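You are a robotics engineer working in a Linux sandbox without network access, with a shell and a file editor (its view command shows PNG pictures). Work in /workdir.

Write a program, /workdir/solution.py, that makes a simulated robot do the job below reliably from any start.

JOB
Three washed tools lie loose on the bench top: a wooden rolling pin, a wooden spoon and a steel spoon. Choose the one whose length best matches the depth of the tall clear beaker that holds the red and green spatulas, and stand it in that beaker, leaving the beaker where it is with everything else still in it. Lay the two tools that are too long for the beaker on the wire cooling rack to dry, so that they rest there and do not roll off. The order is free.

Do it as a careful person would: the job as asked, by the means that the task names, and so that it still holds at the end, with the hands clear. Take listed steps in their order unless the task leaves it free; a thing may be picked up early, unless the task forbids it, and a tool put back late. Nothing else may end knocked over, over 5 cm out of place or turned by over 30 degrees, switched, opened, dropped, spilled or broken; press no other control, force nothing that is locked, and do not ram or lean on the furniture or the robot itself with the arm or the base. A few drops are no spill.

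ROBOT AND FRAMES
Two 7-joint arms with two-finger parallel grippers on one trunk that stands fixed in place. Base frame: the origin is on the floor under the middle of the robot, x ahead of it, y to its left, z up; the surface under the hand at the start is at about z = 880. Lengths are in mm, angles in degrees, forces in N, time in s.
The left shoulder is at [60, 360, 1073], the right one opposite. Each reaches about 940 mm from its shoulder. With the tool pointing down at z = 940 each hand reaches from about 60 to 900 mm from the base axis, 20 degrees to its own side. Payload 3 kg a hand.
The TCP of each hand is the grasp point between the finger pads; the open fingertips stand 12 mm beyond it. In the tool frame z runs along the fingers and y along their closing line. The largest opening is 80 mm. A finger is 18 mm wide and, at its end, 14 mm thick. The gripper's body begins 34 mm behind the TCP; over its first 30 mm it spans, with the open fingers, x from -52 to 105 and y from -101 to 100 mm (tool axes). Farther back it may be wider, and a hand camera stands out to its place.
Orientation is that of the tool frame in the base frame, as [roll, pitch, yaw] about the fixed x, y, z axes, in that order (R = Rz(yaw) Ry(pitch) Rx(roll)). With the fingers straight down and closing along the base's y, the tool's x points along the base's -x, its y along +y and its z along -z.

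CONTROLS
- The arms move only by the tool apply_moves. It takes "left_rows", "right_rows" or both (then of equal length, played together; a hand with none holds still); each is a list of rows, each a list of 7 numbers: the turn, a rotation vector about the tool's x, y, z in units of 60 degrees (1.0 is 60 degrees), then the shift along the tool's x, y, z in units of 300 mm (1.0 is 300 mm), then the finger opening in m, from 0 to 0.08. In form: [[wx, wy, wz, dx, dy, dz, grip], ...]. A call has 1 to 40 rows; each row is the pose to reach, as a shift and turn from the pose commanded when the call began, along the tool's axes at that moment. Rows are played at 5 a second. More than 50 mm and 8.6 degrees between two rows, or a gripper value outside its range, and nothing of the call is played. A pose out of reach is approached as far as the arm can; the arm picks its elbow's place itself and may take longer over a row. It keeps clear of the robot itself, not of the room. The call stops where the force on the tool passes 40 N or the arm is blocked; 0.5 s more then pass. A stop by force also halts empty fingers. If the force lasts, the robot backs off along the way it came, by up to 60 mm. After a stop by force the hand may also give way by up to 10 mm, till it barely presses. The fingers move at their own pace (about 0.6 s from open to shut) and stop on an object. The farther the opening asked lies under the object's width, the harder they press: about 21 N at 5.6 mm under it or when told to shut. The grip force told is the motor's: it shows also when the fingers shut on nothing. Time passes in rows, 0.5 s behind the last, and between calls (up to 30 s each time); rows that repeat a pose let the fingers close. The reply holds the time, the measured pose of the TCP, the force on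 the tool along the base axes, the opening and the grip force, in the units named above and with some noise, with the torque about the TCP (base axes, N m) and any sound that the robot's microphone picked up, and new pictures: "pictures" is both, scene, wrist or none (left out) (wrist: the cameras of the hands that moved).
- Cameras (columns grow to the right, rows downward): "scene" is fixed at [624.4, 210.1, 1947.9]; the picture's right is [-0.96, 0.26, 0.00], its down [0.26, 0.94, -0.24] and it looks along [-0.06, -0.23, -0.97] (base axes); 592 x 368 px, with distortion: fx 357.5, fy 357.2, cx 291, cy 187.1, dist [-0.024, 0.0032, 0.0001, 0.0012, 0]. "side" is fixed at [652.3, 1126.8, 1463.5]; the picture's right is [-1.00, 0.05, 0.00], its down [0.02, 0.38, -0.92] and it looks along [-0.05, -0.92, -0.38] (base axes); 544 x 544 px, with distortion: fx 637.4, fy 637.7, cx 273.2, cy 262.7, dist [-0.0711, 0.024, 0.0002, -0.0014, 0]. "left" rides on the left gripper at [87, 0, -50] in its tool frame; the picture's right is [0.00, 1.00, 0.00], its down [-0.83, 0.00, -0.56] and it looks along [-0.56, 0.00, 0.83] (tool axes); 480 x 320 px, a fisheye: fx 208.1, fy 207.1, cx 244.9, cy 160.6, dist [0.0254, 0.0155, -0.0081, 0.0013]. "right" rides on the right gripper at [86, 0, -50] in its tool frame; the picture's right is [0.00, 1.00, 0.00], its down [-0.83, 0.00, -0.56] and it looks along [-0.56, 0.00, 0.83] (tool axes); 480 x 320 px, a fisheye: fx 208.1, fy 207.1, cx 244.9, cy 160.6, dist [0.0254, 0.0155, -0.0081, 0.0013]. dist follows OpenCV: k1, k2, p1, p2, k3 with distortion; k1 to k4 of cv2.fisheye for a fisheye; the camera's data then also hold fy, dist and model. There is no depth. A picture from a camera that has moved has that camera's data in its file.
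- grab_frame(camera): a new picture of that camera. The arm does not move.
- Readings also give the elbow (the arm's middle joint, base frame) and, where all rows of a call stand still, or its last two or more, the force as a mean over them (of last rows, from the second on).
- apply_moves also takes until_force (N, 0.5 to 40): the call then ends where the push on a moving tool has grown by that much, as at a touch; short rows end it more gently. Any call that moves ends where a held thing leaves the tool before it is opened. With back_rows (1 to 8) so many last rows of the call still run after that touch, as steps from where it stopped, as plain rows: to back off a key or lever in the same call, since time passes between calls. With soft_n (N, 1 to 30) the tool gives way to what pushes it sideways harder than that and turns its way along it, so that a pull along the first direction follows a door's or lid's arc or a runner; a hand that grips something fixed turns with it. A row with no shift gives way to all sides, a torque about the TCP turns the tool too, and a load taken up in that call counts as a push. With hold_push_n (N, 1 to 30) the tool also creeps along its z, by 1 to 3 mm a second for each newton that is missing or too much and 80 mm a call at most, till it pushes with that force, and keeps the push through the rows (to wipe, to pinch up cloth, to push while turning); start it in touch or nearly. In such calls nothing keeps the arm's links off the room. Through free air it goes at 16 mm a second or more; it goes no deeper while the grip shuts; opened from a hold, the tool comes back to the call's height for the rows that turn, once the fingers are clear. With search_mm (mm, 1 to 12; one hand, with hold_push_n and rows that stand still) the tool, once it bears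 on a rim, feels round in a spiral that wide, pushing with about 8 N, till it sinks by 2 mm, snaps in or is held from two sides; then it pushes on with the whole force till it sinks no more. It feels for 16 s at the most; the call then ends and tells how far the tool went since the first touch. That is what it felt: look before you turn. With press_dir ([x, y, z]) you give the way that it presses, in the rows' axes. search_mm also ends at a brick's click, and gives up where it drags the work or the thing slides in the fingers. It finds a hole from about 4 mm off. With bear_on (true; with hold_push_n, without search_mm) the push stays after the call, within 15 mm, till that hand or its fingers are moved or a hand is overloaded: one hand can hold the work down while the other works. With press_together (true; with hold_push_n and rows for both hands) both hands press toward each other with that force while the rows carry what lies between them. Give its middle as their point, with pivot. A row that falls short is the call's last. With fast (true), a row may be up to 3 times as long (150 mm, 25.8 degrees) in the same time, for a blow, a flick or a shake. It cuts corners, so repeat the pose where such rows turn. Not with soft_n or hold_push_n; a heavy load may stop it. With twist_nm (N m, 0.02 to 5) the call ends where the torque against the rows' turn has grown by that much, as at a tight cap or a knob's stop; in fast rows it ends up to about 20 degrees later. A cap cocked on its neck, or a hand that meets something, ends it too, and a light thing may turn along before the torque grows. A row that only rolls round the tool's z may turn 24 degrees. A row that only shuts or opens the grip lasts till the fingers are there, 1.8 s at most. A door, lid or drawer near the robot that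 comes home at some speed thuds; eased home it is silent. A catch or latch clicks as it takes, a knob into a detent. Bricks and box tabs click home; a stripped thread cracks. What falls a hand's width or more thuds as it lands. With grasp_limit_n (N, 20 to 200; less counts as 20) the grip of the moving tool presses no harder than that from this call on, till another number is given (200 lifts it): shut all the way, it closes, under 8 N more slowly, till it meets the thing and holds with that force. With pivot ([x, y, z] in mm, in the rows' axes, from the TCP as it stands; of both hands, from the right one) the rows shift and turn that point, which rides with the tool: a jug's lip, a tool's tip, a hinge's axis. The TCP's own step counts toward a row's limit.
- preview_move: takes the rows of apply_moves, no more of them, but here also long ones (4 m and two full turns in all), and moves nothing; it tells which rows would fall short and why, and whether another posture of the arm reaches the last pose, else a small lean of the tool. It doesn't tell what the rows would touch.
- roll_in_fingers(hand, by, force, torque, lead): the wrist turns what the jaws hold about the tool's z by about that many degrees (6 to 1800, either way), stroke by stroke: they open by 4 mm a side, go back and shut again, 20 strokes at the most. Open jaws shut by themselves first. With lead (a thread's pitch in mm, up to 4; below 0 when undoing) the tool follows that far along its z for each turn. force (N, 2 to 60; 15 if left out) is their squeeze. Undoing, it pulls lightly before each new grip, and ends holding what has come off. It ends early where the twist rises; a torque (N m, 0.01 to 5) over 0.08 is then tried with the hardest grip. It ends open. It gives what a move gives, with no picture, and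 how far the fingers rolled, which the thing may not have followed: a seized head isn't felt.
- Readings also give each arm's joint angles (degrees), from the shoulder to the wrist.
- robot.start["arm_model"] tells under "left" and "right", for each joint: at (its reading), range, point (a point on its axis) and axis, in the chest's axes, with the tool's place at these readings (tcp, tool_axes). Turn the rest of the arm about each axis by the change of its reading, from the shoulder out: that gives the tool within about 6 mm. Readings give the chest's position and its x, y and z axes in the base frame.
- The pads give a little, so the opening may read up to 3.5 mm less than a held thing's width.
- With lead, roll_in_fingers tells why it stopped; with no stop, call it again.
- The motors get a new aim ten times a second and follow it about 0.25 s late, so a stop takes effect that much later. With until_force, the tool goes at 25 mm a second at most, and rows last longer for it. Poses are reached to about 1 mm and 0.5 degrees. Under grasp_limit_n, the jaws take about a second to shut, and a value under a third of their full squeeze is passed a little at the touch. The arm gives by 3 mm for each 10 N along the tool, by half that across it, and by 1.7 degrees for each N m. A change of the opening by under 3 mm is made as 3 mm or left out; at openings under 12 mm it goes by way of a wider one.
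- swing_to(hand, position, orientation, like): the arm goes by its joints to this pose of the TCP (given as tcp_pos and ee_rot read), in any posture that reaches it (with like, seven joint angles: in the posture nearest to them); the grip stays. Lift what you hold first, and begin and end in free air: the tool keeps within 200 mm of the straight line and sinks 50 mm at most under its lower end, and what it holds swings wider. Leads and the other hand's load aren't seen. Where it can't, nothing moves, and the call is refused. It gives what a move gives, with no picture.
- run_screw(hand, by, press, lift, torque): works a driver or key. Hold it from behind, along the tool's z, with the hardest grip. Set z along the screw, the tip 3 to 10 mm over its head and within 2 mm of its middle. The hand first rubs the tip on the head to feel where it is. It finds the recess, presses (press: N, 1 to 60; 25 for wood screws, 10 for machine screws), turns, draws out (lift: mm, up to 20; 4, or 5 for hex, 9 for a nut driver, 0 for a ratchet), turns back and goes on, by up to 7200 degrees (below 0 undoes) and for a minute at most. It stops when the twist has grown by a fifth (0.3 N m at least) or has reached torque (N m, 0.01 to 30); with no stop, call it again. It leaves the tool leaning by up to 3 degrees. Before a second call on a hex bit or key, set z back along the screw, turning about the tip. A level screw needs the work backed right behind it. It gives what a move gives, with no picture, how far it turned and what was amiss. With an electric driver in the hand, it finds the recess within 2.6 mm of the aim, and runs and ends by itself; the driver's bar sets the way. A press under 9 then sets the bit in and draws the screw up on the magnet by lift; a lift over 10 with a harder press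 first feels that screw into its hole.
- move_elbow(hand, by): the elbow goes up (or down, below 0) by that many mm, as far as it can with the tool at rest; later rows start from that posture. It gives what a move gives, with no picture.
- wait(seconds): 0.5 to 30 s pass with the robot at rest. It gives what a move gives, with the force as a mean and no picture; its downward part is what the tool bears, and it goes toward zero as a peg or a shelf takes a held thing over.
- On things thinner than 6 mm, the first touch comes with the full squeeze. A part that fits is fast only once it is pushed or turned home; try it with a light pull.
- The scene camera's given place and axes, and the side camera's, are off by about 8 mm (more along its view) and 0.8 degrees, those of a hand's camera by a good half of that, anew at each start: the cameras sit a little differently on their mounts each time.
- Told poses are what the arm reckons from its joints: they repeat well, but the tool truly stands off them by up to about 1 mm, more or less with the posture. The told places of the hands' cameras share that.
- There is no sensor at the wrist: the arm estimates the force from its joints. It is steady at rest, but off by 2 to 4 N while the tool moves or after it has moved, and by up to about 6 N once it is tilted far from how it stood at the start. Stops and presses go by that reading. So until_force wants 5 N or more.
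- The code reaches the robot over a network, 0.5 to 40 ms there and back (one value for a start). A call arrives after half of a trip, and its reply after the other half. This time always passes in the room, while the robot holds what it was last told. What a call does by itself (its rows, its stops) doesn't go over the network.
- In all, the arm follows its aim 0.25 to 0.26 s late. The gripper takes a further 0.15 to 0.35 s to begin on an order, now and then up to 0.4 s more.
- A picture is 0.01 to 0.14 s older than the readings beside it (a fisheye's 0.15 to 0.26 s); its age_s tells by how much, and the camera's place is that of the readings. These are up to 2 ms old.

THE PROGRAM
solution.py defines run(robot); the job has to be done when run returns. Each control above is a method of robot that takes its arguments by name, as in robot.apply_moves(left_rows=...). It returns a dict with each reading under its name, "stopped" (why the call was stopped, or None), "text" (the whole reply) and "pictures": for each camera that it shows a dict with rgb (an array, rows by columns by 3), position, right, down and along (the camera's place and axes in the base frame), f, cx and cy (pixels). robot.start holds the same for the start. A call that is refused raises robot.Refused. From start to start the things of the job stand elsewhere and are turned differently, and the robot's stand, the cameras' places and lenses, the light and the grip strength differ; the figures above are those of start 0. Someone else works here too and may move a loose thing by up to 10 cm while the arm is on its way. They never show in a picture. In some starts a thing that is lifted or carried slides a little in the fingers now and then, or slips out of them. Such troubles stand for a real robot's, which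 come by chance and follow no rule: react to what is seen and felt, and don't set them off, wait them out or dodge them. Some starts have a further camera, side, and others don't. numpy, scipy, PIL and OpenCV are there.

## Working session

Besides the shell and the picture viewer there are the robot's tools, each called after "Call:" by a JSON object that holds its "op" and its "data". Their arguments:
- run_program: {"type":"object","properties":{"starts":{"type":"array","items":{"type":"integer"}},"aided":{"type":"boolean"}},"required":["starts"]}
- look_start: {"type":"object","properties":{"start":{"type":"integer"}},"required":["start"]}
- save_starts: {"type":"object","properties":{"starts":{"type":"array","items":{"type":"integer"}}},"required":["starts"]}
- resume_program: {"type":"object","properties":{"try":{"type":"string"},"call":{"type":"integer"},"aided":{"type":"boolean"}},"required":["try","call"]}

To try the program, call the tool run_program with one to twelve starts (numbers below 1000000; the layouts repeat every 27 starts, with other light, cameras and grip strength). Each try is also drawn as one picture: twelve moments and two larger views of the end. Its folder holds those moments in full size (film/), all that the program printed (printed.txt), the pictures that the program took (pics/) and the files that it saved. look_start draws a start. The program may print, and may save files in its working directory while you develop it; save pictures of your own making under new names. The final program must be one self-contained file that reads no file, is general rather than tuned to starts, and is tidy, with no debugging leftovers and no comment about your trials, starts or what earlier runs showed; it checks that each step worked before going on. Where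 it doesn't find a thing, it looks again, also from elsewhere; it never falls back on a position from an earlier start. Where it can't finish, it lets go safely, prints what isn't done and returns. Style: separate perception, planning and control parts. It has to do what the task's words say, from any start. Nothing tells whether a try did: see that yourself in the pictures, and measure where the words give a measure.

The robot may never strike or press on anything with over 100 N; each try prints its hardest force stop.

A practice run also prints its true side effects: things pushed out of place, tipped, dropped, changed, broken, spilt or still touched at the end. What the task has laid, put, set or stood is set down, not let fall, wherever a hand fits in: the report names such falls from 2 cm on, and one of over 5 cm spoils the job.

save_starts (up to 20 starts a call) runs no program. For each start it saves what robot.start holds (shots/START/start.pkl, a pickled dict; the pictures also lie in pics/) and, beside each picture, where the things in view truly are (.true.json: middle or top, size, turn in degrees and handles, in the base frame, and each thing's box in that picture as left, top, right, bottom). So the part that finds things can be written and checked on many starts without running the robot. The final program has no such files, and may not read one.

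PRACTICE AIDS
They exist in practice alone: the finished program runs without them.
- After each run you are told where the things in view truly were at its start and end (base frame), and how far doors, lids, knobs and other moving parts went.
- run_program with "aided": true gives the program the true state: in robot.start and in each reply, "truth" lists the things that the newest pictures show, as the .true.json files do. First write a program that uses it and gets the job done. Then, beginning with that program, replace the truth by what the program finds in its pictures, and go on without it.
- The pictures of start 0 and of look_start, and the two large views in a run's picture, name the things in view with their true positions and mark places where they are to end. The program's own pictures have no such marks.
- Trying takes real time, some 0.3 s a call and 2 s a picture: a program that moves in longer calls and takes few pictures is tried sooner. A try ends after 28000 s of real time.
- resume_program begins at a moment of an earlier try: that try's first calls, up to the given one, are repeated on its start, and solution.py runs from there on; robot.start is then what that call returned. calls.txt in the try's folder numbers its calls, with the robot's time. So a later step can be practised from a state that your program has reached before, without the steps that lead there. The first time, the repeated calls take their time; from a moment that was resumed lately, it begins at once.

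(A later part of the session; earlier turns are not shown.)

```bash
cd /workdir && cat src/b1_view.py && cat src/b2_bench.py
```

```text
# --------------------------------------------------------------------------------------------
# Perception
# --------------------------------------------------------------------------------------------

# The light side face of a finger, as (x, distance out from the pad, z) in the tool frame.
FINGER_FACE = np.array([(10.2, 17.7, -20.8), (9.0, 9.7, -3.0), (9.0, 9.7, 12.0), (9.0, 14.0, 12.0),
                        (9.6, 14.8, -3.6), (11.0, 24.6, -20.7), (10.7, 25.0, -31.0)])


def blur(image, sigma):
    return cv2.GaussianBlur(image, (0, 0), sigma)


def ramp(values, low, high):
    return np.clip((values - low) / (high - low), 0.0, 1.0)


def prominence(image, gain, window):
    """How far an image stands above the median of its surroundings; gain sets the fineness."""
    levels = np.clip(128 + gain * (image - np.median(image)), 0, 255).astype(np.uint8)
    return (levels.astype(np.float32) - cv2.medianBlur(levels, window)) / gain


def best_fit(score, guess, spread, samples=300, rounds=7):
    """Maximises score, which rates many rows of parameters at once, by a narrowing search."""
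    random = np.random.default_rng(0)
    best, spread = np.array(guess, dtype=float), np.array(spread, dtype=float)
    for _ in range(rounds):
        trials = best + spread * random.uniform(-1, 1, (samples, len(best)))
        trials[0] = best
        rates = score(trials)
        best, spread = trials[np.argmax(rates)], 0.55 * spread
    return best, float(rates.max())


def best_of(findings):
    return max(findings, key=lambda finding: finding.score)


class View:
    """A picture with its camera's model and the maps that the finders read."""

    def __init__(self, picture, hand=None):
        """hand is (TCP, tool axes, opening) for a camera that rides on a gripper."""
        self.rgb = picture["rgb"].astype(np.float32)
        self.position = np.array(picture["position"], dtype=float)
        self.axes = np.array([picture["right"], picture["down"], picture["along"]], dtype=float)
        self.focal = np.array([picture["f"], picture.get("fy", picture["f"])])
        self.centre = np.array([picture["cx"], picture["cy"]])
        self.dist = np.append(picture.get("dist", ()), np.zeros(5))
        self.fisheye = picture.get("model") == "fisheye"
        self.hand = hand

    def project(self, points):
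        """Pixels of points of the base frame; far outside the picture for points behind it."""
        local = ((np.asarray(points) - self.position) @ self.axes.T).astype(np.float32)
        x, y, z = local[..., 0], local[..., 1], local[..., 2]
        k = self.dist.astype(np.float32)
        if self.fisheye:
            radius = np.hypot(x, y) + 1e-6
            angle = np.arctan2(radius, z)
            a2 = angle * angle
            scale = angle * (1 + a2 * (k[0] + a2 * (k[1] + a2 * (k[2] + a2 * k[3])))) / radius
            u, v, seen = x * scale, y * scale, angle < 1.08
        else:
            x, y = x / np.maximum(z, 1.0), y / np.maximum(z, 1.0)
            r2 = x * x + y * y
            scale = 1 + r2 * (k[0] + r2 * (k[1] + r2 * k[4]))
            u = x * scale + 2 * k[2] * x * y + k[3] * (r2 + 2 * x * x)
            v = y * scale + k[2] * (r2 + 2 * y * y) + 2 * k[3] * x * y
            seen = (z > 1.0) & (r2 < 2.0)
        pixels = np.stack([u, v], axis=-1) * self.focal + self.centre
        return np.where(seen[..., None], pixels, -1e3).astype(np.float32)

    @staticmethod
    def read(image, pixels):
        """The image's values at an array of pixels; zero outside it."""
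        flat = pixels.reshape(-1, pixels.shape[-2], 2)
        values = cv2.remap(image, flat, None, cv2.INTER_LINEAR)
        return values.reshape(pixels.shape[:-1] + image.shape[2:])

    def sample(self, image, points):
        return self.read(image, self.project(points))

    @cached_property
    def room(self):
        """1 where the picture shows the room, 0 on its border and on the camera's own gripper."""
        mask = np.zeros(self.rgb.shape[:2], np.uint8)
        mask[3:-3, 3:-3] = 1
        if self.hand:
            at, axes, opening = self.hand
            parts = [[(x, side * (opening / 2 + y), z) for x in (-11, 12)
                      for y, z in ((-1, 14), (16, 14), (-1, -5), (27, -20), (27, -34), (8, -34))]
                     for side in (-1, 1)]
            parts += [[(x, y + dy, -32) for x in (-30, 34) for dy in (0, 10)]
                      for y in range(-100, 100, 10)]
            for part in parts:
                pixels = self.project(np.array(part) @ axes.T + at)
                pixels = pixels[pixels[:, 0] > -500]
                if len(pixels) > 2:
                    cv2.fillConvexPoly(mask, cv2.convexHull(pixels.round().astype(np.int32)), 0)
            mask[-24:] = 0
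        return mask.astype(np.float32)

    @cached_property
    def light(self):
        """Brightness on a logarithmic scale, so that edges count alike in shade and in glare."""
        return np.log(self.rgb[..., :2].mean(axis=-1) + 25.0)

    @cached_property
    def redness(self):
        red, green = blur(self.rgb[..., 0], 0.7), blur(self.rgb[..., 1], 0.7)
        return (red - green) / (red + green + 40.0)

    @cached_property
    def tint(self):
        """How much redder than its surroundings a narrow thing is; below zero for a green one."""
        return self.room * prominence(self.redness, 400.0, 31)

    @cached_property
    def red(self):
        return blur(ramp(self.tint, 0.05, 0.2), 1.2)

    @cached_property
    def green(self):
        return blur(ramp(-self.tint, 0.012, 0.045), 1.2)

    @cached_property
    def glints(self):
        """1 on thin light lines."""
        return self.room * blur(ramp(self.ridges, self.grain, self.grain + 0.03), 0.8)

    @cached_property
    def dark_lines(self):
        return self.room * blur(ramp(-prominence(self.light, 80.0, 17), 0.02, 0.2), 0.8)

    @cached_property
    def warmth(self):
        """How much more orange than the steel bench, which has the colour of the light."""
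        red, green = self.rgb[..., 0], self.rgb[..., 1]
        return blur((red - green) / (0.5 * (red + green) + 130.0), 0.6)

    @cached_property
    def ridges(self):
        return blur(self.light, 0.8) - blur(self.light, 1.8)

    @cached_property
    def grain(self):
        """The strength of the ridges on smooth surfaces."""
        energy = blur(np.abs(self.ridges), 3.0)
        return max(float(np.percentile(energy[blur(self.room, 4.0) > 0.99], 25)), 0.002)

    @cached_property
    def busy(self):
        """0 on smooth surfaces, 1 on fine detail."""
        return ramp(blur(np.abs(self.ridges), 1.0), 1.3 * self.grain, 1.3 * self.grain + 0.022)

    def _slopes(self, image, sigma, floor):
        smooth = blur(image, sigma)
        slope = np.dstack([cv2.Sobel(smooth, -1, 1, 0), cv2.Sobel(smooth, -1, 0, 1)]) / 8
        return slope / (np.linalg.norm(slope, axis=-1, keepdims=True) + floor / sigma)

    @cached_property
    def edges(self):
        """Gradients of light and of warmth, each at most 1 long, at a coarse and a fine scale."""
        return {sigma: np.dstack([self._slopes(self.light, sigma, 0.012 + self.grain),
                                  self._slopes(self.warmth, sigma, 0.008)])
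                for sigma in (2.0, 0.9)}

    def crossings(self, points, tangents, sigma):
        """How well the picture's edges follow a curve, point by point.

        Returns the fit of edges of any kind, the rise of light and of warmth toward the curve's
        left as seen from the camera, and whether each point is in view.
        """
        pixels = self.project(points)
        along = self.project(points + 0.5 * tangents) - pixels
        along /= np.linalg.norm(along, axis=-1, keepdims=True) + 1e-9
        tx, ty = along[..., 0], along[..., 1]
        slope = self.read(self.edges[sigma], pixels)
        light = slope[..., 0] * ty - slope[..., 1] * tx
        warmth = slope[..., 2] * ty - slope[..., 3] * tx
        fit = np.abs(light) - np.abs(slope[..., 0] * tx + slope[..., 1] * ty)
        return fit, light, warmth, self.read(self.room, pixels)


def along_polyline(corners, step):
    """Evenly spaced points on a polyline, with its unit tangents there."""
    corners = np.asarray(corners, dtype=float)
    sides = np.diff(corners, axis=0)
    lengths = np.linalg.norm(sides, axis=1)
    ends = np.cumsum(lengths)
    run = np.arange(step / 2, ends[-1], step)
    index = np.searchsorted(ends, run)
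    tangents = sides[index] / lengths[index, None]
    return corners[index + 1] - (ends[index] - run)[:, None] * tangents, tangents


def mount_error(view):
    """How far a hand's camera sits from its told place, in tool axes, judged by the fingers."""
    points, tangents = along_polyline(FINGER_FACE, 1.5)
    at, axes, opening = view.hand

    def score(shifts, sigma):
        total = 0.0
        for side in (-1, 1):
            face = (points + (0, opening / 2, 0)) * (1, side, 1) - shifts[:, None]
            fit, light, _, _ = view.crossings(face @ axes.T + at,
                                              (tangents * (1, side, 1)) @ axes.T, sigma)
            total += (fit - side * light).mean(axis=1) / 2
        return total

    shift, _ = best_fit(lambda s: score(s, 2.0), np.zeros(3), (12, 10, 12), 2500, 3)
    shift, rate = best_fit(lambda s: score(s, 0.9), shift, (3, 2, 3), 500, 6)
    return shift if rate > 1.0 else np.zeros(3)


class TopView:
    """A level patch of the room as seen from straight above, merged from several views."""

    def __init__(self, views, low, high, z, step):
        self.views, self.low, self.step = views, np.array(low[:2], dtype=float), step
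        ticks = [np.arange(low[k], high[k], step) for k in (0, 1)]
        self.points = np.stack(np.meshgrid(*ticks, [z], indexing="ij"), axis=-1)[:, :, 0]
        self.pixels = [view.project(self.points) for view in views]
        self.weights = [(view.read(view.room, pixels) > 0.99)
                        * (300.0 / np.linalg.norm(self.points - view.position, axis=-1)) ** 6
                        for view, pixels in zip(views, self.pixels)]
        self.seen = sum(self.weights) > 1e-3

    def merged(self, feature):
        """The named map of the views, each counting most where it is nearest."""
        total = sum(weight * view.read(getattr(view, feature), pixels)
                    for view, pixels, weight in zip(self.views, self.pixels, self.weights))
        return (self.seen * total / (sum(self.weights) + 1e-9)).astype(np.float32)

    def free_of(self, blocks, margin):
        free = self.seen.copy()
        flat = self.points * (1, 1, 0)
        for block in blocks:
            free &= block.distance(flat) > margin
        return free

    def excess(self, feature, free):
        """How far a map stands above the level of the bench around it."""
        values = self.merged(feature)
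        usual = np.median(values[free]) if free.any() else 0.0
        levels = np.clip(128 + 500 * free * (values - usual), 0, 255).astype(np.uint8)
        around = cv2.medianBlur(levels, int(100 / self.step) * 2 + 1)
        return free * (levels.astype(np.float32) - around) / 500

    def matches(self, evidence, parts, free, period, count):
        """The best places where the evidence fills each part of a shape and is missing around it.

        A part has rows of (place along the shape, half width). What lies beyond the shape's ends
        counts most, so that a long edge is not taken for a handle.
        """
        rim = 22.0
        reach = int((max(np.hypot(*part[:, :2].T).max() for part in parts) + rim) / self.step)
        ticks = np.arange(-reach, reach + 1) * self.step
        cells = np.stack(np.meshgrid(ticks, ticks, [0.0], indexing="ij"), axis=-1)[:, :, 0]
        evidence = (free * evidence).astype(np.float32)
        best, best_yaw = np.full(free.shape, -1.0), np.zeros(free.shape)
        for yaw in np.arange(0.0, period, 5.0):
            along, across, _ = np.moveaxis(Place(np.zeros(3), yaw).local(cells), -1, 0)
            gaps = np.array([np.maximum(np.abs(across) - np.interp(along, *part[:, :2].T),
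                                        np.maximum(part[0, 0] - along, along - part[-1, 0]))
                             for part in parts])
            beyond = (np.abs(across) < 5.0) & (gaps.min(axis=0) > 9.0)
            around = (gaps.min(axis=0) > 5.0) + 14.0 * beyond
            rates = []
            for gap in gaps:
                inside, ring = gap < 1.0, around * (gap < rim)
                kernel = (inside / inside.sum() - ring / ring.sum()).astype(np.float32)
                rates.append(cv2.filter2D(evidence, -1, kernel, borderType=cv2.BORDER_CONSTANT))
            rate = (np.min(rates, axis=0) + np.mean(rates, axis=0)) / 2
            best_yaw[rate > best] = yaw
            best = np.maximum(best, rate)
        places = []
        for _ in range(count):
            peak = np.unravel_index(np.argmax(best), best.shape)
            places.append(Place(self.points[peak], best_yaw[peak], score=float(best[peak])))
            best[np.linalg.norm(self.points - self.points[peak], axis=-1) < 30.0] = -1.0
        return places


def find_trays(top):
    """The baking trays, known by their red liners, as one low box and one for what they hold."""
    red = cv2.morphologyEx((top.merged("redness") > 0.5).astype(np.uint8), cv2.MORPH_CLOSE,
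                           np.ones((5, 5), np.uint8))
    count, labels, stats, _ = cv2.connectedComponentsWithStats(red)
    large = [k for k in range(1, count) if stats[k, 2:4].min() * top.step > 200.0]
    if not large:
        return []
    liners = np.isin(labels, large)
    rows = np.flatnonzero(liners.any(axis=1))
    border = top.points[rows, liners[rows].argmax(axis=1), :2].astype(np.float32)
    dx, dy, x, y = cv2.fitLine(border, cv2.DIST_WELSCH, 0, 0.01, 0.01).ravel()
    edge = Place(np.array([x, y, BENCH_Z]), wrap(bearing((dx, dy)), 180.0))
    local = edge.local(top.points[liners])
    length, width = np.ptp(local[:, 0]), local[:, 1].max()
    place = Place(edge.point(local[:, 0].min() + length / 2, width / 2), edge.yaw)
    return [Block(place, length + 2 * TRAY_RIM, width + 2 * TRAY_RIM, BENCH_Z + 26.0),
            Block(place, length - 40.0, width - 40.0, BENCH_Z + 75.0)]


def placed(points, poses):
    """A shape's points at many poses, which are rows of (x, y, z, yaw, pitch)."""
    turns = Rotation.from_euler("ZY", poses[:, 3:5] * (1, -1), degrees=True).as_matrix()
    return np.einsum("nij,kj->nki", turns, points) + poses[:, None, :3]


def fit_rack(views, guess, spread):
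    """Lays the rack's frame on the outermost wires in the pictures."""
    half_length, half_width = np.array(RACK_SIZE) / 2 - 2.0
    corners = [(a * half_length, b * half_width, RACK_HEIGHT - 2.0)
               for a, b in ((1, 1), (-1, 1), (-1, -1), (1, -1), (1, 1))]
    frame, tangents = along_polyline(corners, 12.0)
    inward = np.cross(UP, tangents)

    def score(poses):
        total, seen = 0.0, 0.0
        for view in views:
            wire, inner, outer = (view.project(placed(frame + shift * inward, poses))
                                  for shift in (0.0, 7.0, -9.0))
            shown = view.read(view.room, inner) * view.read(view.room, outer)
            fit = (view.read(view.glints, wire) + view.read(view.busy, inner)
                   - view.read(view.glints, outer) - view.read(view.busy, outer))
            total, seen = total + (shown * fit).sum(axis=1) / 2, seen + shown.sum(axis=1)
        return total / np.maximum(seen, len(frame) / 2)

    pose, rate = best_fit(score, (*guess.at[:2], BENCH_Z, guess.yaw, 0.0),
                          (spread, spread, 0.0, 4.0, 0.0), 200)
    return Place(pose[:3], pose[3], score=rate)


def find_rack(top, blocks):
    """The wire rack: a patch of fine detail of the rack's size."""
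    length, width = RACK_SIZE
    halves = [np.array([(a, width / 2), (a + length / 2, width / 2)]) for a in (-length / 2, 0.0)]
    guesses = top.matches(top.merged("busy"), halves, top.free_of(blocks, 5.0), 180.0, 6)
    return best_of(fit_rack(top.views, guess, 18.0) for guess in guesses)


def resting(tool, place, blocks):
    """The place with the height and pitch that the tool takes on the things under it."""
    level = Place(at_height(place.at, BENCH_Z), place.yaw)
    along = tool.underside[:, 0]
    rise = (ground(level.world(tool.underside), blocks, -5.0) - BENCH_Z - tool.underside[:, 2])
    behind, ahead = along < 0, along > 0
    slopes = (rise[ahead] - rise[behind, None]) / (along[ahead] - along[behind, None])
    lifts = rise[behind, None] - slopes * along[behind, None]
    highest = np.unravel_index(np.argmax(lifts), lifts.shape)
    return replace(place, at=level.point(up=max(lifts[highest], 0.0)),
                   pitch=math.degrees(math.atan(slopes[highest])))


def silhouette(edge, tangents, side, eye):
    """One side's outline of a round tool in its own frame, and which of it the eye can see."""
    along, half, height = edge.T
    toward = np.array([0.0, eye[1], eye[2] - height[0]])
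    distance = np.linalg.norm(toward)
    toward /= distance
    aside = side * np.cross(toward, (1.0, 0.0, 0.0))
    sine = np.clip((half + tangents[:, 1] / tangents[:, 0] * (eye[0] - along)) / distance, -1, 1)
    offsets = np.outer(half * sine, toward) + np.outer(half * np.sqrt(1 - sine ** 2), aside)
    body = along[half > 0.9 * half.max()]
    shoulder = np.clip(along, body[0], body[-1])
    passed = (along - shoulder) / (along - eye[0] + 1e-6)
    hidden = (passed > 0) & (np.hypot(passed * distance + half * sine, half) < half.max() + 4.0)
    ahead = side * (tangents * (1, 0, 0) + np.outer(tangents[:, 1], aside))
    return edge * (1, 0, 1) + offsets, ahead, ~hidden & (np.abs(sine) < 1)


def outline_rates(tool, views, poses, sigma):
    """How well the tool's outline, at each of many poses, follows the edges in the pictures."""
    pieces = [along_polyline(part, 4.0) for part in tool.parts]
    edge, tangents = (np.concatenate(arrays) for arrays in zip(*pieces))
    members = np.repeat(np.eye(len(pieces)), [len(points) for points, _ in pieces], axis=0)
    members *= 1.0 + 2.0 * np.abs(tangents[:, 1:2])
    seen = 0.1 * members.sum(axis=0)
    total = 0.35 * seen
    for view, side in itertools.product(views, (-1, 1)):
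        points, ahead, bare = edge * (1, side, 1), tangents * (side, 1, side), True
        if tool is ROLLING_PIN:
            eye = Place(poses[0, :3], poses[0, 3]).local(view.position)
            points, ahead, bare = silhouette(edge, tangents, side, eye)
        world = placed(points, poses)
        fit, _, warmth, shown = view.crossings(world, placed(points + ahead, poses) - world, sigma)
        outward = placed(points + np.cross(UP, ahead), poses) - world
        surface = view.warmth if tool.wooden else view.busy
        contrast = (view.sample(surface, world - 3.0 * outward)
                    - view.sample(surface, world + 7.0 * outward))
        if tool.wooden:
            fit = 0.2 * fit - 0.4 * warmth + 0.4 * np.clip(contrast / 0.05, -1.0, 1.0)
        else:
            fit = 0.6 * fit + 0.4 * contrast
        weight = bare * shown * (400.0 / np.linalg.norm(world - view.position, axis=-1)) ** 2
        total, seen = total + (weight * fit) @ members, seen + weight @ members
    rates = total / seen
    return 0.7 * rates.mean(axis=1) + 0.3 * rates.min(axis=1)


def fit_tool(tool, views, guess, spread):
    """Lays the tool's outline on the pictures, near a guess."""
    pose = np.array([*guess.at, guess.yaw, guess.pitch])
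    reach = np.array([spread, spread, 0.0, 4.0, 0.0])
    for sigma, share in ((2.0, 1.0), (0.9, 0.4)):
        pose, rate = best_fit(lambda poses: outline_rates(tool, views, poses, sigma), pose,
                              share * reach, 160, 4)
    return Place(pose[:3], pose[3], pose[4], rate)


def tool_candidates(tool, views, low, high, scene):
    """Places in a patch of the bench that look like the tool, with scores of about 0 to 1."""
    blocks = list(scene.trays)
    for other, place in scene.tools.items():
        if other.length > tool.length:
            blocks += other.blocks(place)
    top = TopView(views, low, high, BENCH_Z + tool.top / 2 + 4.0, max(tool.length / 100, 3.0))
    if tool.wooden:
        free = top.free_of(blocks, 6.0)
        evidence = ramp(top.excess("warmth", free), 0.015, 0.07)
    else:
        free = top.free_of(blocks + scene.bearers, 6.0)
        evidence = top.merged("busy")
    for guess in top.matches(evidence, tool.parts, free, tool.period, 3 if tool.wooden else 5):
        place = fit_tool(tool, views, resting(tool, guess, scene.bearers), 10.0)
        yield replace(resting(tool, place, scene.bearers), score=(guess.score + place.score) / 2)
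```

```bash
cd /workdir && cat src/b3_beaker.py && cat dev/aid.py dev/lib.py dev/trace.py dev/tr.sh dev/build.sh dev/mont.py; ls runs; ls runs/010_start1
```

```text
def beaker_guess(views, low, high, blocks):
    """Searches a patch for a ring of light with a red and a green handle rising from it."""
    rim_z, radius = BENCH_Z + BEAKER_HEIGHT, BEAKER_RADIUS
    top = TopView(views, low, high, rim_z - RIM_BAND / 2, 3.0)
    above = [TopView(views, low, high, rim_z + rise, top.step) for rise in (15, 35, 55, 70)]
    red, green = (np.mean([layer.merged(colour) for layer in above], axis=0)
                  for colour in ("red", "green"))
    glints = top.merged("glints")

    def beside(image, angle, distance):
        shift = -distance * heading(angle)[:2] / top.step
        return np.roll(image, shift.round().astype(int), axis=(0, 1))

    angles = np.arange(0.0, 360.0, 7.5)
    ring = np.mean([beside(glints, angle, radius) - 0.7 * beside(glints, angle, radius + 10)
                    for angle in angles], axis=0).clip(0.0) * top.free_of(blocks, 30.0)
    red, green = (cv2.dilate(colour, np.ones((3, 3))) for colour in (red, green))
    rates = np.array([ring * beside(red, angle + 90, radius) * beside(green, angle - 90, radius)
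                      for angle in angles]) ** (1 / 3)
    turn, row, column = np.unravel_index(np.argmax(rates), rates.shape)
    rim, az = at_height(top.points[row, column], rim_z), wrap(angles[turn], 180.0)
    tips = tuple(rim + radius * heading(angles[turn] + side) + 80.0 * UP for side in (90, -90))
    return Beaker(rim, radius, az, tips, rates.max())


def fit_rim(views, guess, free):
    """The middle and radius of the rim; its height and radius may vary by free."""
    circle = np.array([heading(angle) for angle in range(0, 360, 5)])

    def score(trials):
        points = trials[:, None, :3] + trials[:, None, 3:] * circle - RIM_BAND / 2 * UP
        return np.mean([view.sample(view.glints, points).mean(axis=1) for view in views], axis=0)

    fit, rate = best_fit(score, (*guess.rim, guess.radius), (10.0, 10.0, free, free / 4), 400)
    return fit[:3], fit[3], rate


def fit_handle(views, colour, rim, radius, tip):
    """The tip of a spatula's handle that leans on the rim, and how well it was seen."""
    shares = np.linspace(0.15, 1.25, 23)[:, None]
    signs = np.where(shares[:, 0] < 1.0, 1.0, -1.0)

    def ends(trials):
        angles = np.radians(trials[:, :1] + trials[:, 1:2] * (0.0, 1.0))
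        reach = radius - 6.0 + trials[:, 2:3] * (0.0, 1.0)
        return rim + np.stack([reach * np.cos(angles), reach * np.sin(angles),
                               trials[:, 3:4] * (0.0, 1.0)], axis=-1)

    def score(trials):
        line = ends(trials)
        points = line[:, :1] + shares * (line[:, 1:] - line[:, :1])
        return np.mean([view.sample(getattr(view, colour), points) @ signs for view in views],
                       axis=0) / (signs > 0).sum()

    fit, rate = best_fit(score, (bearing(tip - rim), 0.0, 10.0, 80.0), (25.0, 8.0, 10.0, 20.0))
    return ends(fit[None])[0, 1], rate


def fit_beaker(views, guess, free):
    rim, radius, rate = fit_rim(views, guess, free)
    (red, red_rate), (green, green_rate) = (
        fit_handle(views, colour, rim, radius, tip)
        for colour, tip in zip(("red", "green"), guess.handle_tips))
    az = wrap(bearing(red - green) - 90.0, 180.0)
    return Beaker(rim, radius, az, (red, green), min(rate, red_rate, green_rate))


def fit_upright(view, tool, frame, along, end_shown):
    """A spoon that hangs bowl down from some fingers, seen edge-on.

    The frame stands at the fingers, with its z down the spoon and its y across the picture;
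    along is where they are thought to hold it. With end_shown the handle rises free above them.
    """
    end = -tool.length / 2
    places = np.arange(end - 15.0, 0.0, 2.0) if end_shown else np.arange(along + 16.0, 28.0, 2.0)
    weights = np.where(places < end, -1.0, 1.0) / (places >= end).sum()
    _, across, down = frame.axes.T

    def line(trials, places, facing):
        slide, aside, slope = trials.T[..., None]
        arch = tool.section(places)[1] - tool.section(along)[1]
        return (frame.at + (aside + facing * arch + slope * (places - along))[..., None] * across
                + (places - along + slide)[..., None] * down)

    fits = []
    for facing in (-1, 1):
        spread = (16.0, 9.0, 0.2) if end_shown else (0.0, 2.0, 0.2)
        fit, rate = best_fit(lambda t: view.sample(view.dark_lines, line(t, places, facing))
                             @ weights, np.zeros(3), spread, 1200)
        fits.append(Upright(*line(fit[None], np.array([end, -end]), facing)[0], facing, rate))
    return best_of(fits)


def newcomer_rate(before, after, beaker):
    """How clearly a new upright line shows in the beaker's upper part, in like pictures."""
    across = heading(bearing(beaker.rim - after.position) + 90)
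    ends = np.array(list(itertools.product(np.arange(-50.0, 51.0, 1.5), repeat=2)))
    shares = np.linspace(0.0, 1.0, 20)
    aside = ends[:, :1] + shares * (ends[:, 1:] - ends[:, :1])
    points = beaker.rim + aside[..., None] * across + (55.0 * shares - 45.0)[:, None] * UP
    known = cv2.dilate(before.dark_lines, np.ones((3, 3)))
    fresh = after.sample(after.dark_lines, points) - before.sample(known, points)
    return float(fresh.mean(axis=1).max())

import pickle, sys
LOG=[]
NAMES={'rolling pin':ROLLING_PIN,'wooden spoon':WOODEN_SPOON,'spoon':STEEL_SPOON}
class Eyes:
    def __init__(s,robot): s.robot=robot; s.T={}; s.merge(robot.start)
    def merge(s,r):
        s.seen=set(); sp=[]
        for t in r.get('truth') or []:
            s.T[t['name']]=t; s.seen.add(t['name'])
            if t['name']=='spatula': sp.append(t)
        if len(sp)==2: s.T['spatulas']=sp
    def grab(s,cam,arm=None):
        r=s.robot.grab_frame(camera=cam); s.merge(r)
        f=sys._getframe(2); pic={k:v for k,v in r['pictures'][cam].items() if k!='rgb'}
        LOG.append(dict(cam=cam,tag=f.f_code.co_name,line=f.f_lineno,tool=getattr(f.f_locals.get('tool'),'name',None),pic=pic,T=dict(s.T),seen=s.seen,at=arm and arm.at,axes=arm and arm.axes,width=arm and arm.width,t=arm and arm.reading['time_s']))
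        pickle.dump(LOG,open('log.pkl','wb'))
        return s.seen
    def look(s,arm): return s.grab(arm.side,arm)
    def overhead(s): return s.grab('scene')
    def place(s,t): 
        return Place(np.array([*t['centre'][:2],898.0 if t['foot_top_z'][0]>892 else 880.0]),t['yaw'])
    def survey(s,scene,views):
        T=s.T
        scene.rack=Place(np.array([*T['rack']['top'][:2],880.0]),T['rack']['yaw'])
        t=T['large baking tray']; p=s.place(t)
        scene.trays=[Block(p,654,451,905),Block(p,654-80,451-80,955)]
        for n,tool in NAMES.items():
            if n in T and T[n]['foot_top_z'][1]<1000: scene.tools[tool]=s.place(T[n])
            else: scene.tools.pop(tool,None)
    def track(s,scene,tool,view):
        n=[k for k,v in NAMES.items() if v is tool][0]
        new=s.place(s.T[n]); old=scene.tools[tool]; scene.tools[tool]=new
        d=level_distance(new.at,old.at)+abs(wrap(new.yaw-old.yaw))
        if d>2 or n not in view: print('moved',n,round(d),n in view,len(LOG))
        return d
    def beaker(s,scene,views):
        T=s.T
        if 'tool beaker' in T: c=np.array([*T['tool beaker']['centre'][:2],1052.0])
        else: c=np.array([*T['large baking tray']['centre'][:2],1052.0])+(404,-36,0)
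        scene.beaker=Beaker(c,56.0,32.0,tuple(c+k*58*heading(122)+80*UP for k in (-1,1)))
import glob as _g,sys as _s,pickle,time
_s.path.insert(0,'/workdir/dev')
for _f in sorted(_g.glob('/workdir/src/[abc]*.py')): exec(compile(open(_f).read(),_f,'exec'))
from data import load_run,pic
from mont import montage
def start_view(st,side):
    R=Rotation.from_euler('xyz',st[side+'_ee_rot'],degrees=True).as_matrix()
    return View(st['pictures'][side],(np.array(st[side+'_tcp_pos']),R,st[side+'_width']))
def raw_view(e): return View(pic(e),(e['at'],e['axes'],e['width']) if e['at'] is not None else None)
NAMES={'rolling pin':ROLLING_PIN,'wooden spoon':WOODEN_SPOON,'spoon':STEEL_SPOON}
KEY={v:k for k,v in NAMES.items()}
def true_place(t): return Place(np.array([*t.get('centre',t.get('top'))[:2],t.get('foot_top_z',[880])[0]]),t['yaw'])
def perr(p,t,period=360):
    l=true_place(t).local(p.at); return np.round([l[0],l[1],wrap(p.yaw-t['yaw'],period)],1)
_M={}
def mounts(L):
    d=L[0]['run']
    if d not in _M:
        _M[d]={}
        for side in('left','right'):
            E=[e for e in L if e['cam']==side and e['width']>79][:2]
            _M[d][side]=mount_error(raw_view(E[0]))
    return _M[d]
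def view(e,L):
    v=raw_view(e)
    if e['at'] is not None: v.position=v.position+e['axes']@mounts(L)[e['cam']]
    return v
def surveys(L):
    I=[i for i,e in enumerate(L) if e['tag']=='survey' and e['cam']=='scene']
    return [L[i-3:i+1] for i in I]
def draw_top(top,places):
    im=np.dstack([sum(w*v.read(v.rgb,p)[...,c] for v,p,w in zip(top.views,top.pixels,top.weights))/(sum(top.weights)+1e-9) for c in(2,1,0)]).astype(np.uint8).copy()
    for P,col in places:
        cv2.polylines(im,[((np.array(P)[:,:2]-top.low)/top.step)[:,::-1].round().astype(np.int32)],True,col,1)
    return im
def box(p,l,w): return [p.point(a*l/2,b*w/2) for a,b in((1,1),(-1,1),(-1,-1),(1,-1))]
def outl(t,p): return [p.point(a,h) for a,h,_ in t.profile]+[p.point(a,-h) for a,h,_ in t.profile[::-1]]
RUNS=sorted(_g.glob('/workdir/runs/008*')+_g.glob('/workdir/runs/009_start[125]')+_g.glob('/workdir/runs/010*'))

_tm=Arm.try_move; TRACE=open('trace.txt','w')
def _try_move(s,*w,**k):
    r=_tm(s,*w,**k); d=s.reading; p=w[-1]; f=sys._getframe(1)
    while f.f_code.co_name in('move','feel'): f=f.f_back
    print(d['time_s'],f.f_code.co_name,s.side,np.round(p.at).astype(int),round(p.az),round(p.tilt),round(p.roll),'err',np.round(s.at-p.at,1),'q',np.round(d[s.side+'_joint angles']).astype(int),'el',np.round(d[s.side+'_elbow']).astype(int),'F',d[s.side+'_ft_force'],'w',s.width,r or '',file=TRACE,flush=True)
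    if r and 'as much as was asked' not in r: r='%s %s %s'%(d['time_s'],f.f_code.co_name,r.split('; the comm')[0].split('): ')[-1][:60])
    return r
Arm.try_move=_try_move
# usage: tr.sh run t0 t1
awk -v a=$2 -v b=$3 '$1>=a && $1<=b' /workdir/runs/$1/trace.txt | sed 's/stopped in row//; s/  */ /g; s/\[ /[/g; s/the force on the tool changed by as much.*/TOUCH/' | cut -c1-${4:-190}
cd /workdir; cat src/a_head.py src/c_plan.py src/d_control.py dev/aid.py dev/trace.py > solution.py; python3 -c "import ast;ast.parse(open('solution.py').read())"
import sys,cv2,numpy as np
def montage(ims,cols,labels=None):
    h=max(i.shape[0] for i in ims); w=max(i.shape[1] for i in ims)
    rows=(len(ims)+cols-1)//cols
    M=np.zeros((rows*h,cols*w,3),np.uint8)
    for k,i in enumerate(ims):
        r,c=divmod(k,cols)
        if i.ndim==2: i=cv2.cvtColor(i,cv2.COLOR_GRAY2BGR)
        M[r*h:r*h+i.shape[0],c*w:c*w+i.shape[1]]=i
        if labels: cv2.putText(M,str(labels[k]),(c*w+4,r*h+16),0,0.55,(0,255,0),2)
    return M
if __name__=='__main__':
    out=sys.argv[1]; cols=int(sys.argv[2]); sc=float(sys.argv[3])
    ims=[cv2.resize(cv2.imread(f),None,fx=sc,fy=sc,interpolation=cv2.INTER_CUBIC if sc>1 else cv2.INTER_AREA) for f in sys.argv[4:]]
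    cv2.imwrite(out,montage(ims,cols,['/'.join(f.split('/')[-3::2]) for f in sys.argv[4:]]))
003_start0
004_start0
005_start0
006_start0
007_start0
008_start0
009_start1
009_start2
009_start5
009_start9
010_start1
010_start14
010_start19
010_start2
010_start20
010_start26
010_start3
010_start9
011_start9
calls.txt
film
film.png
log.pkl
pics
printed.txt
solution.py
trace.txt
```

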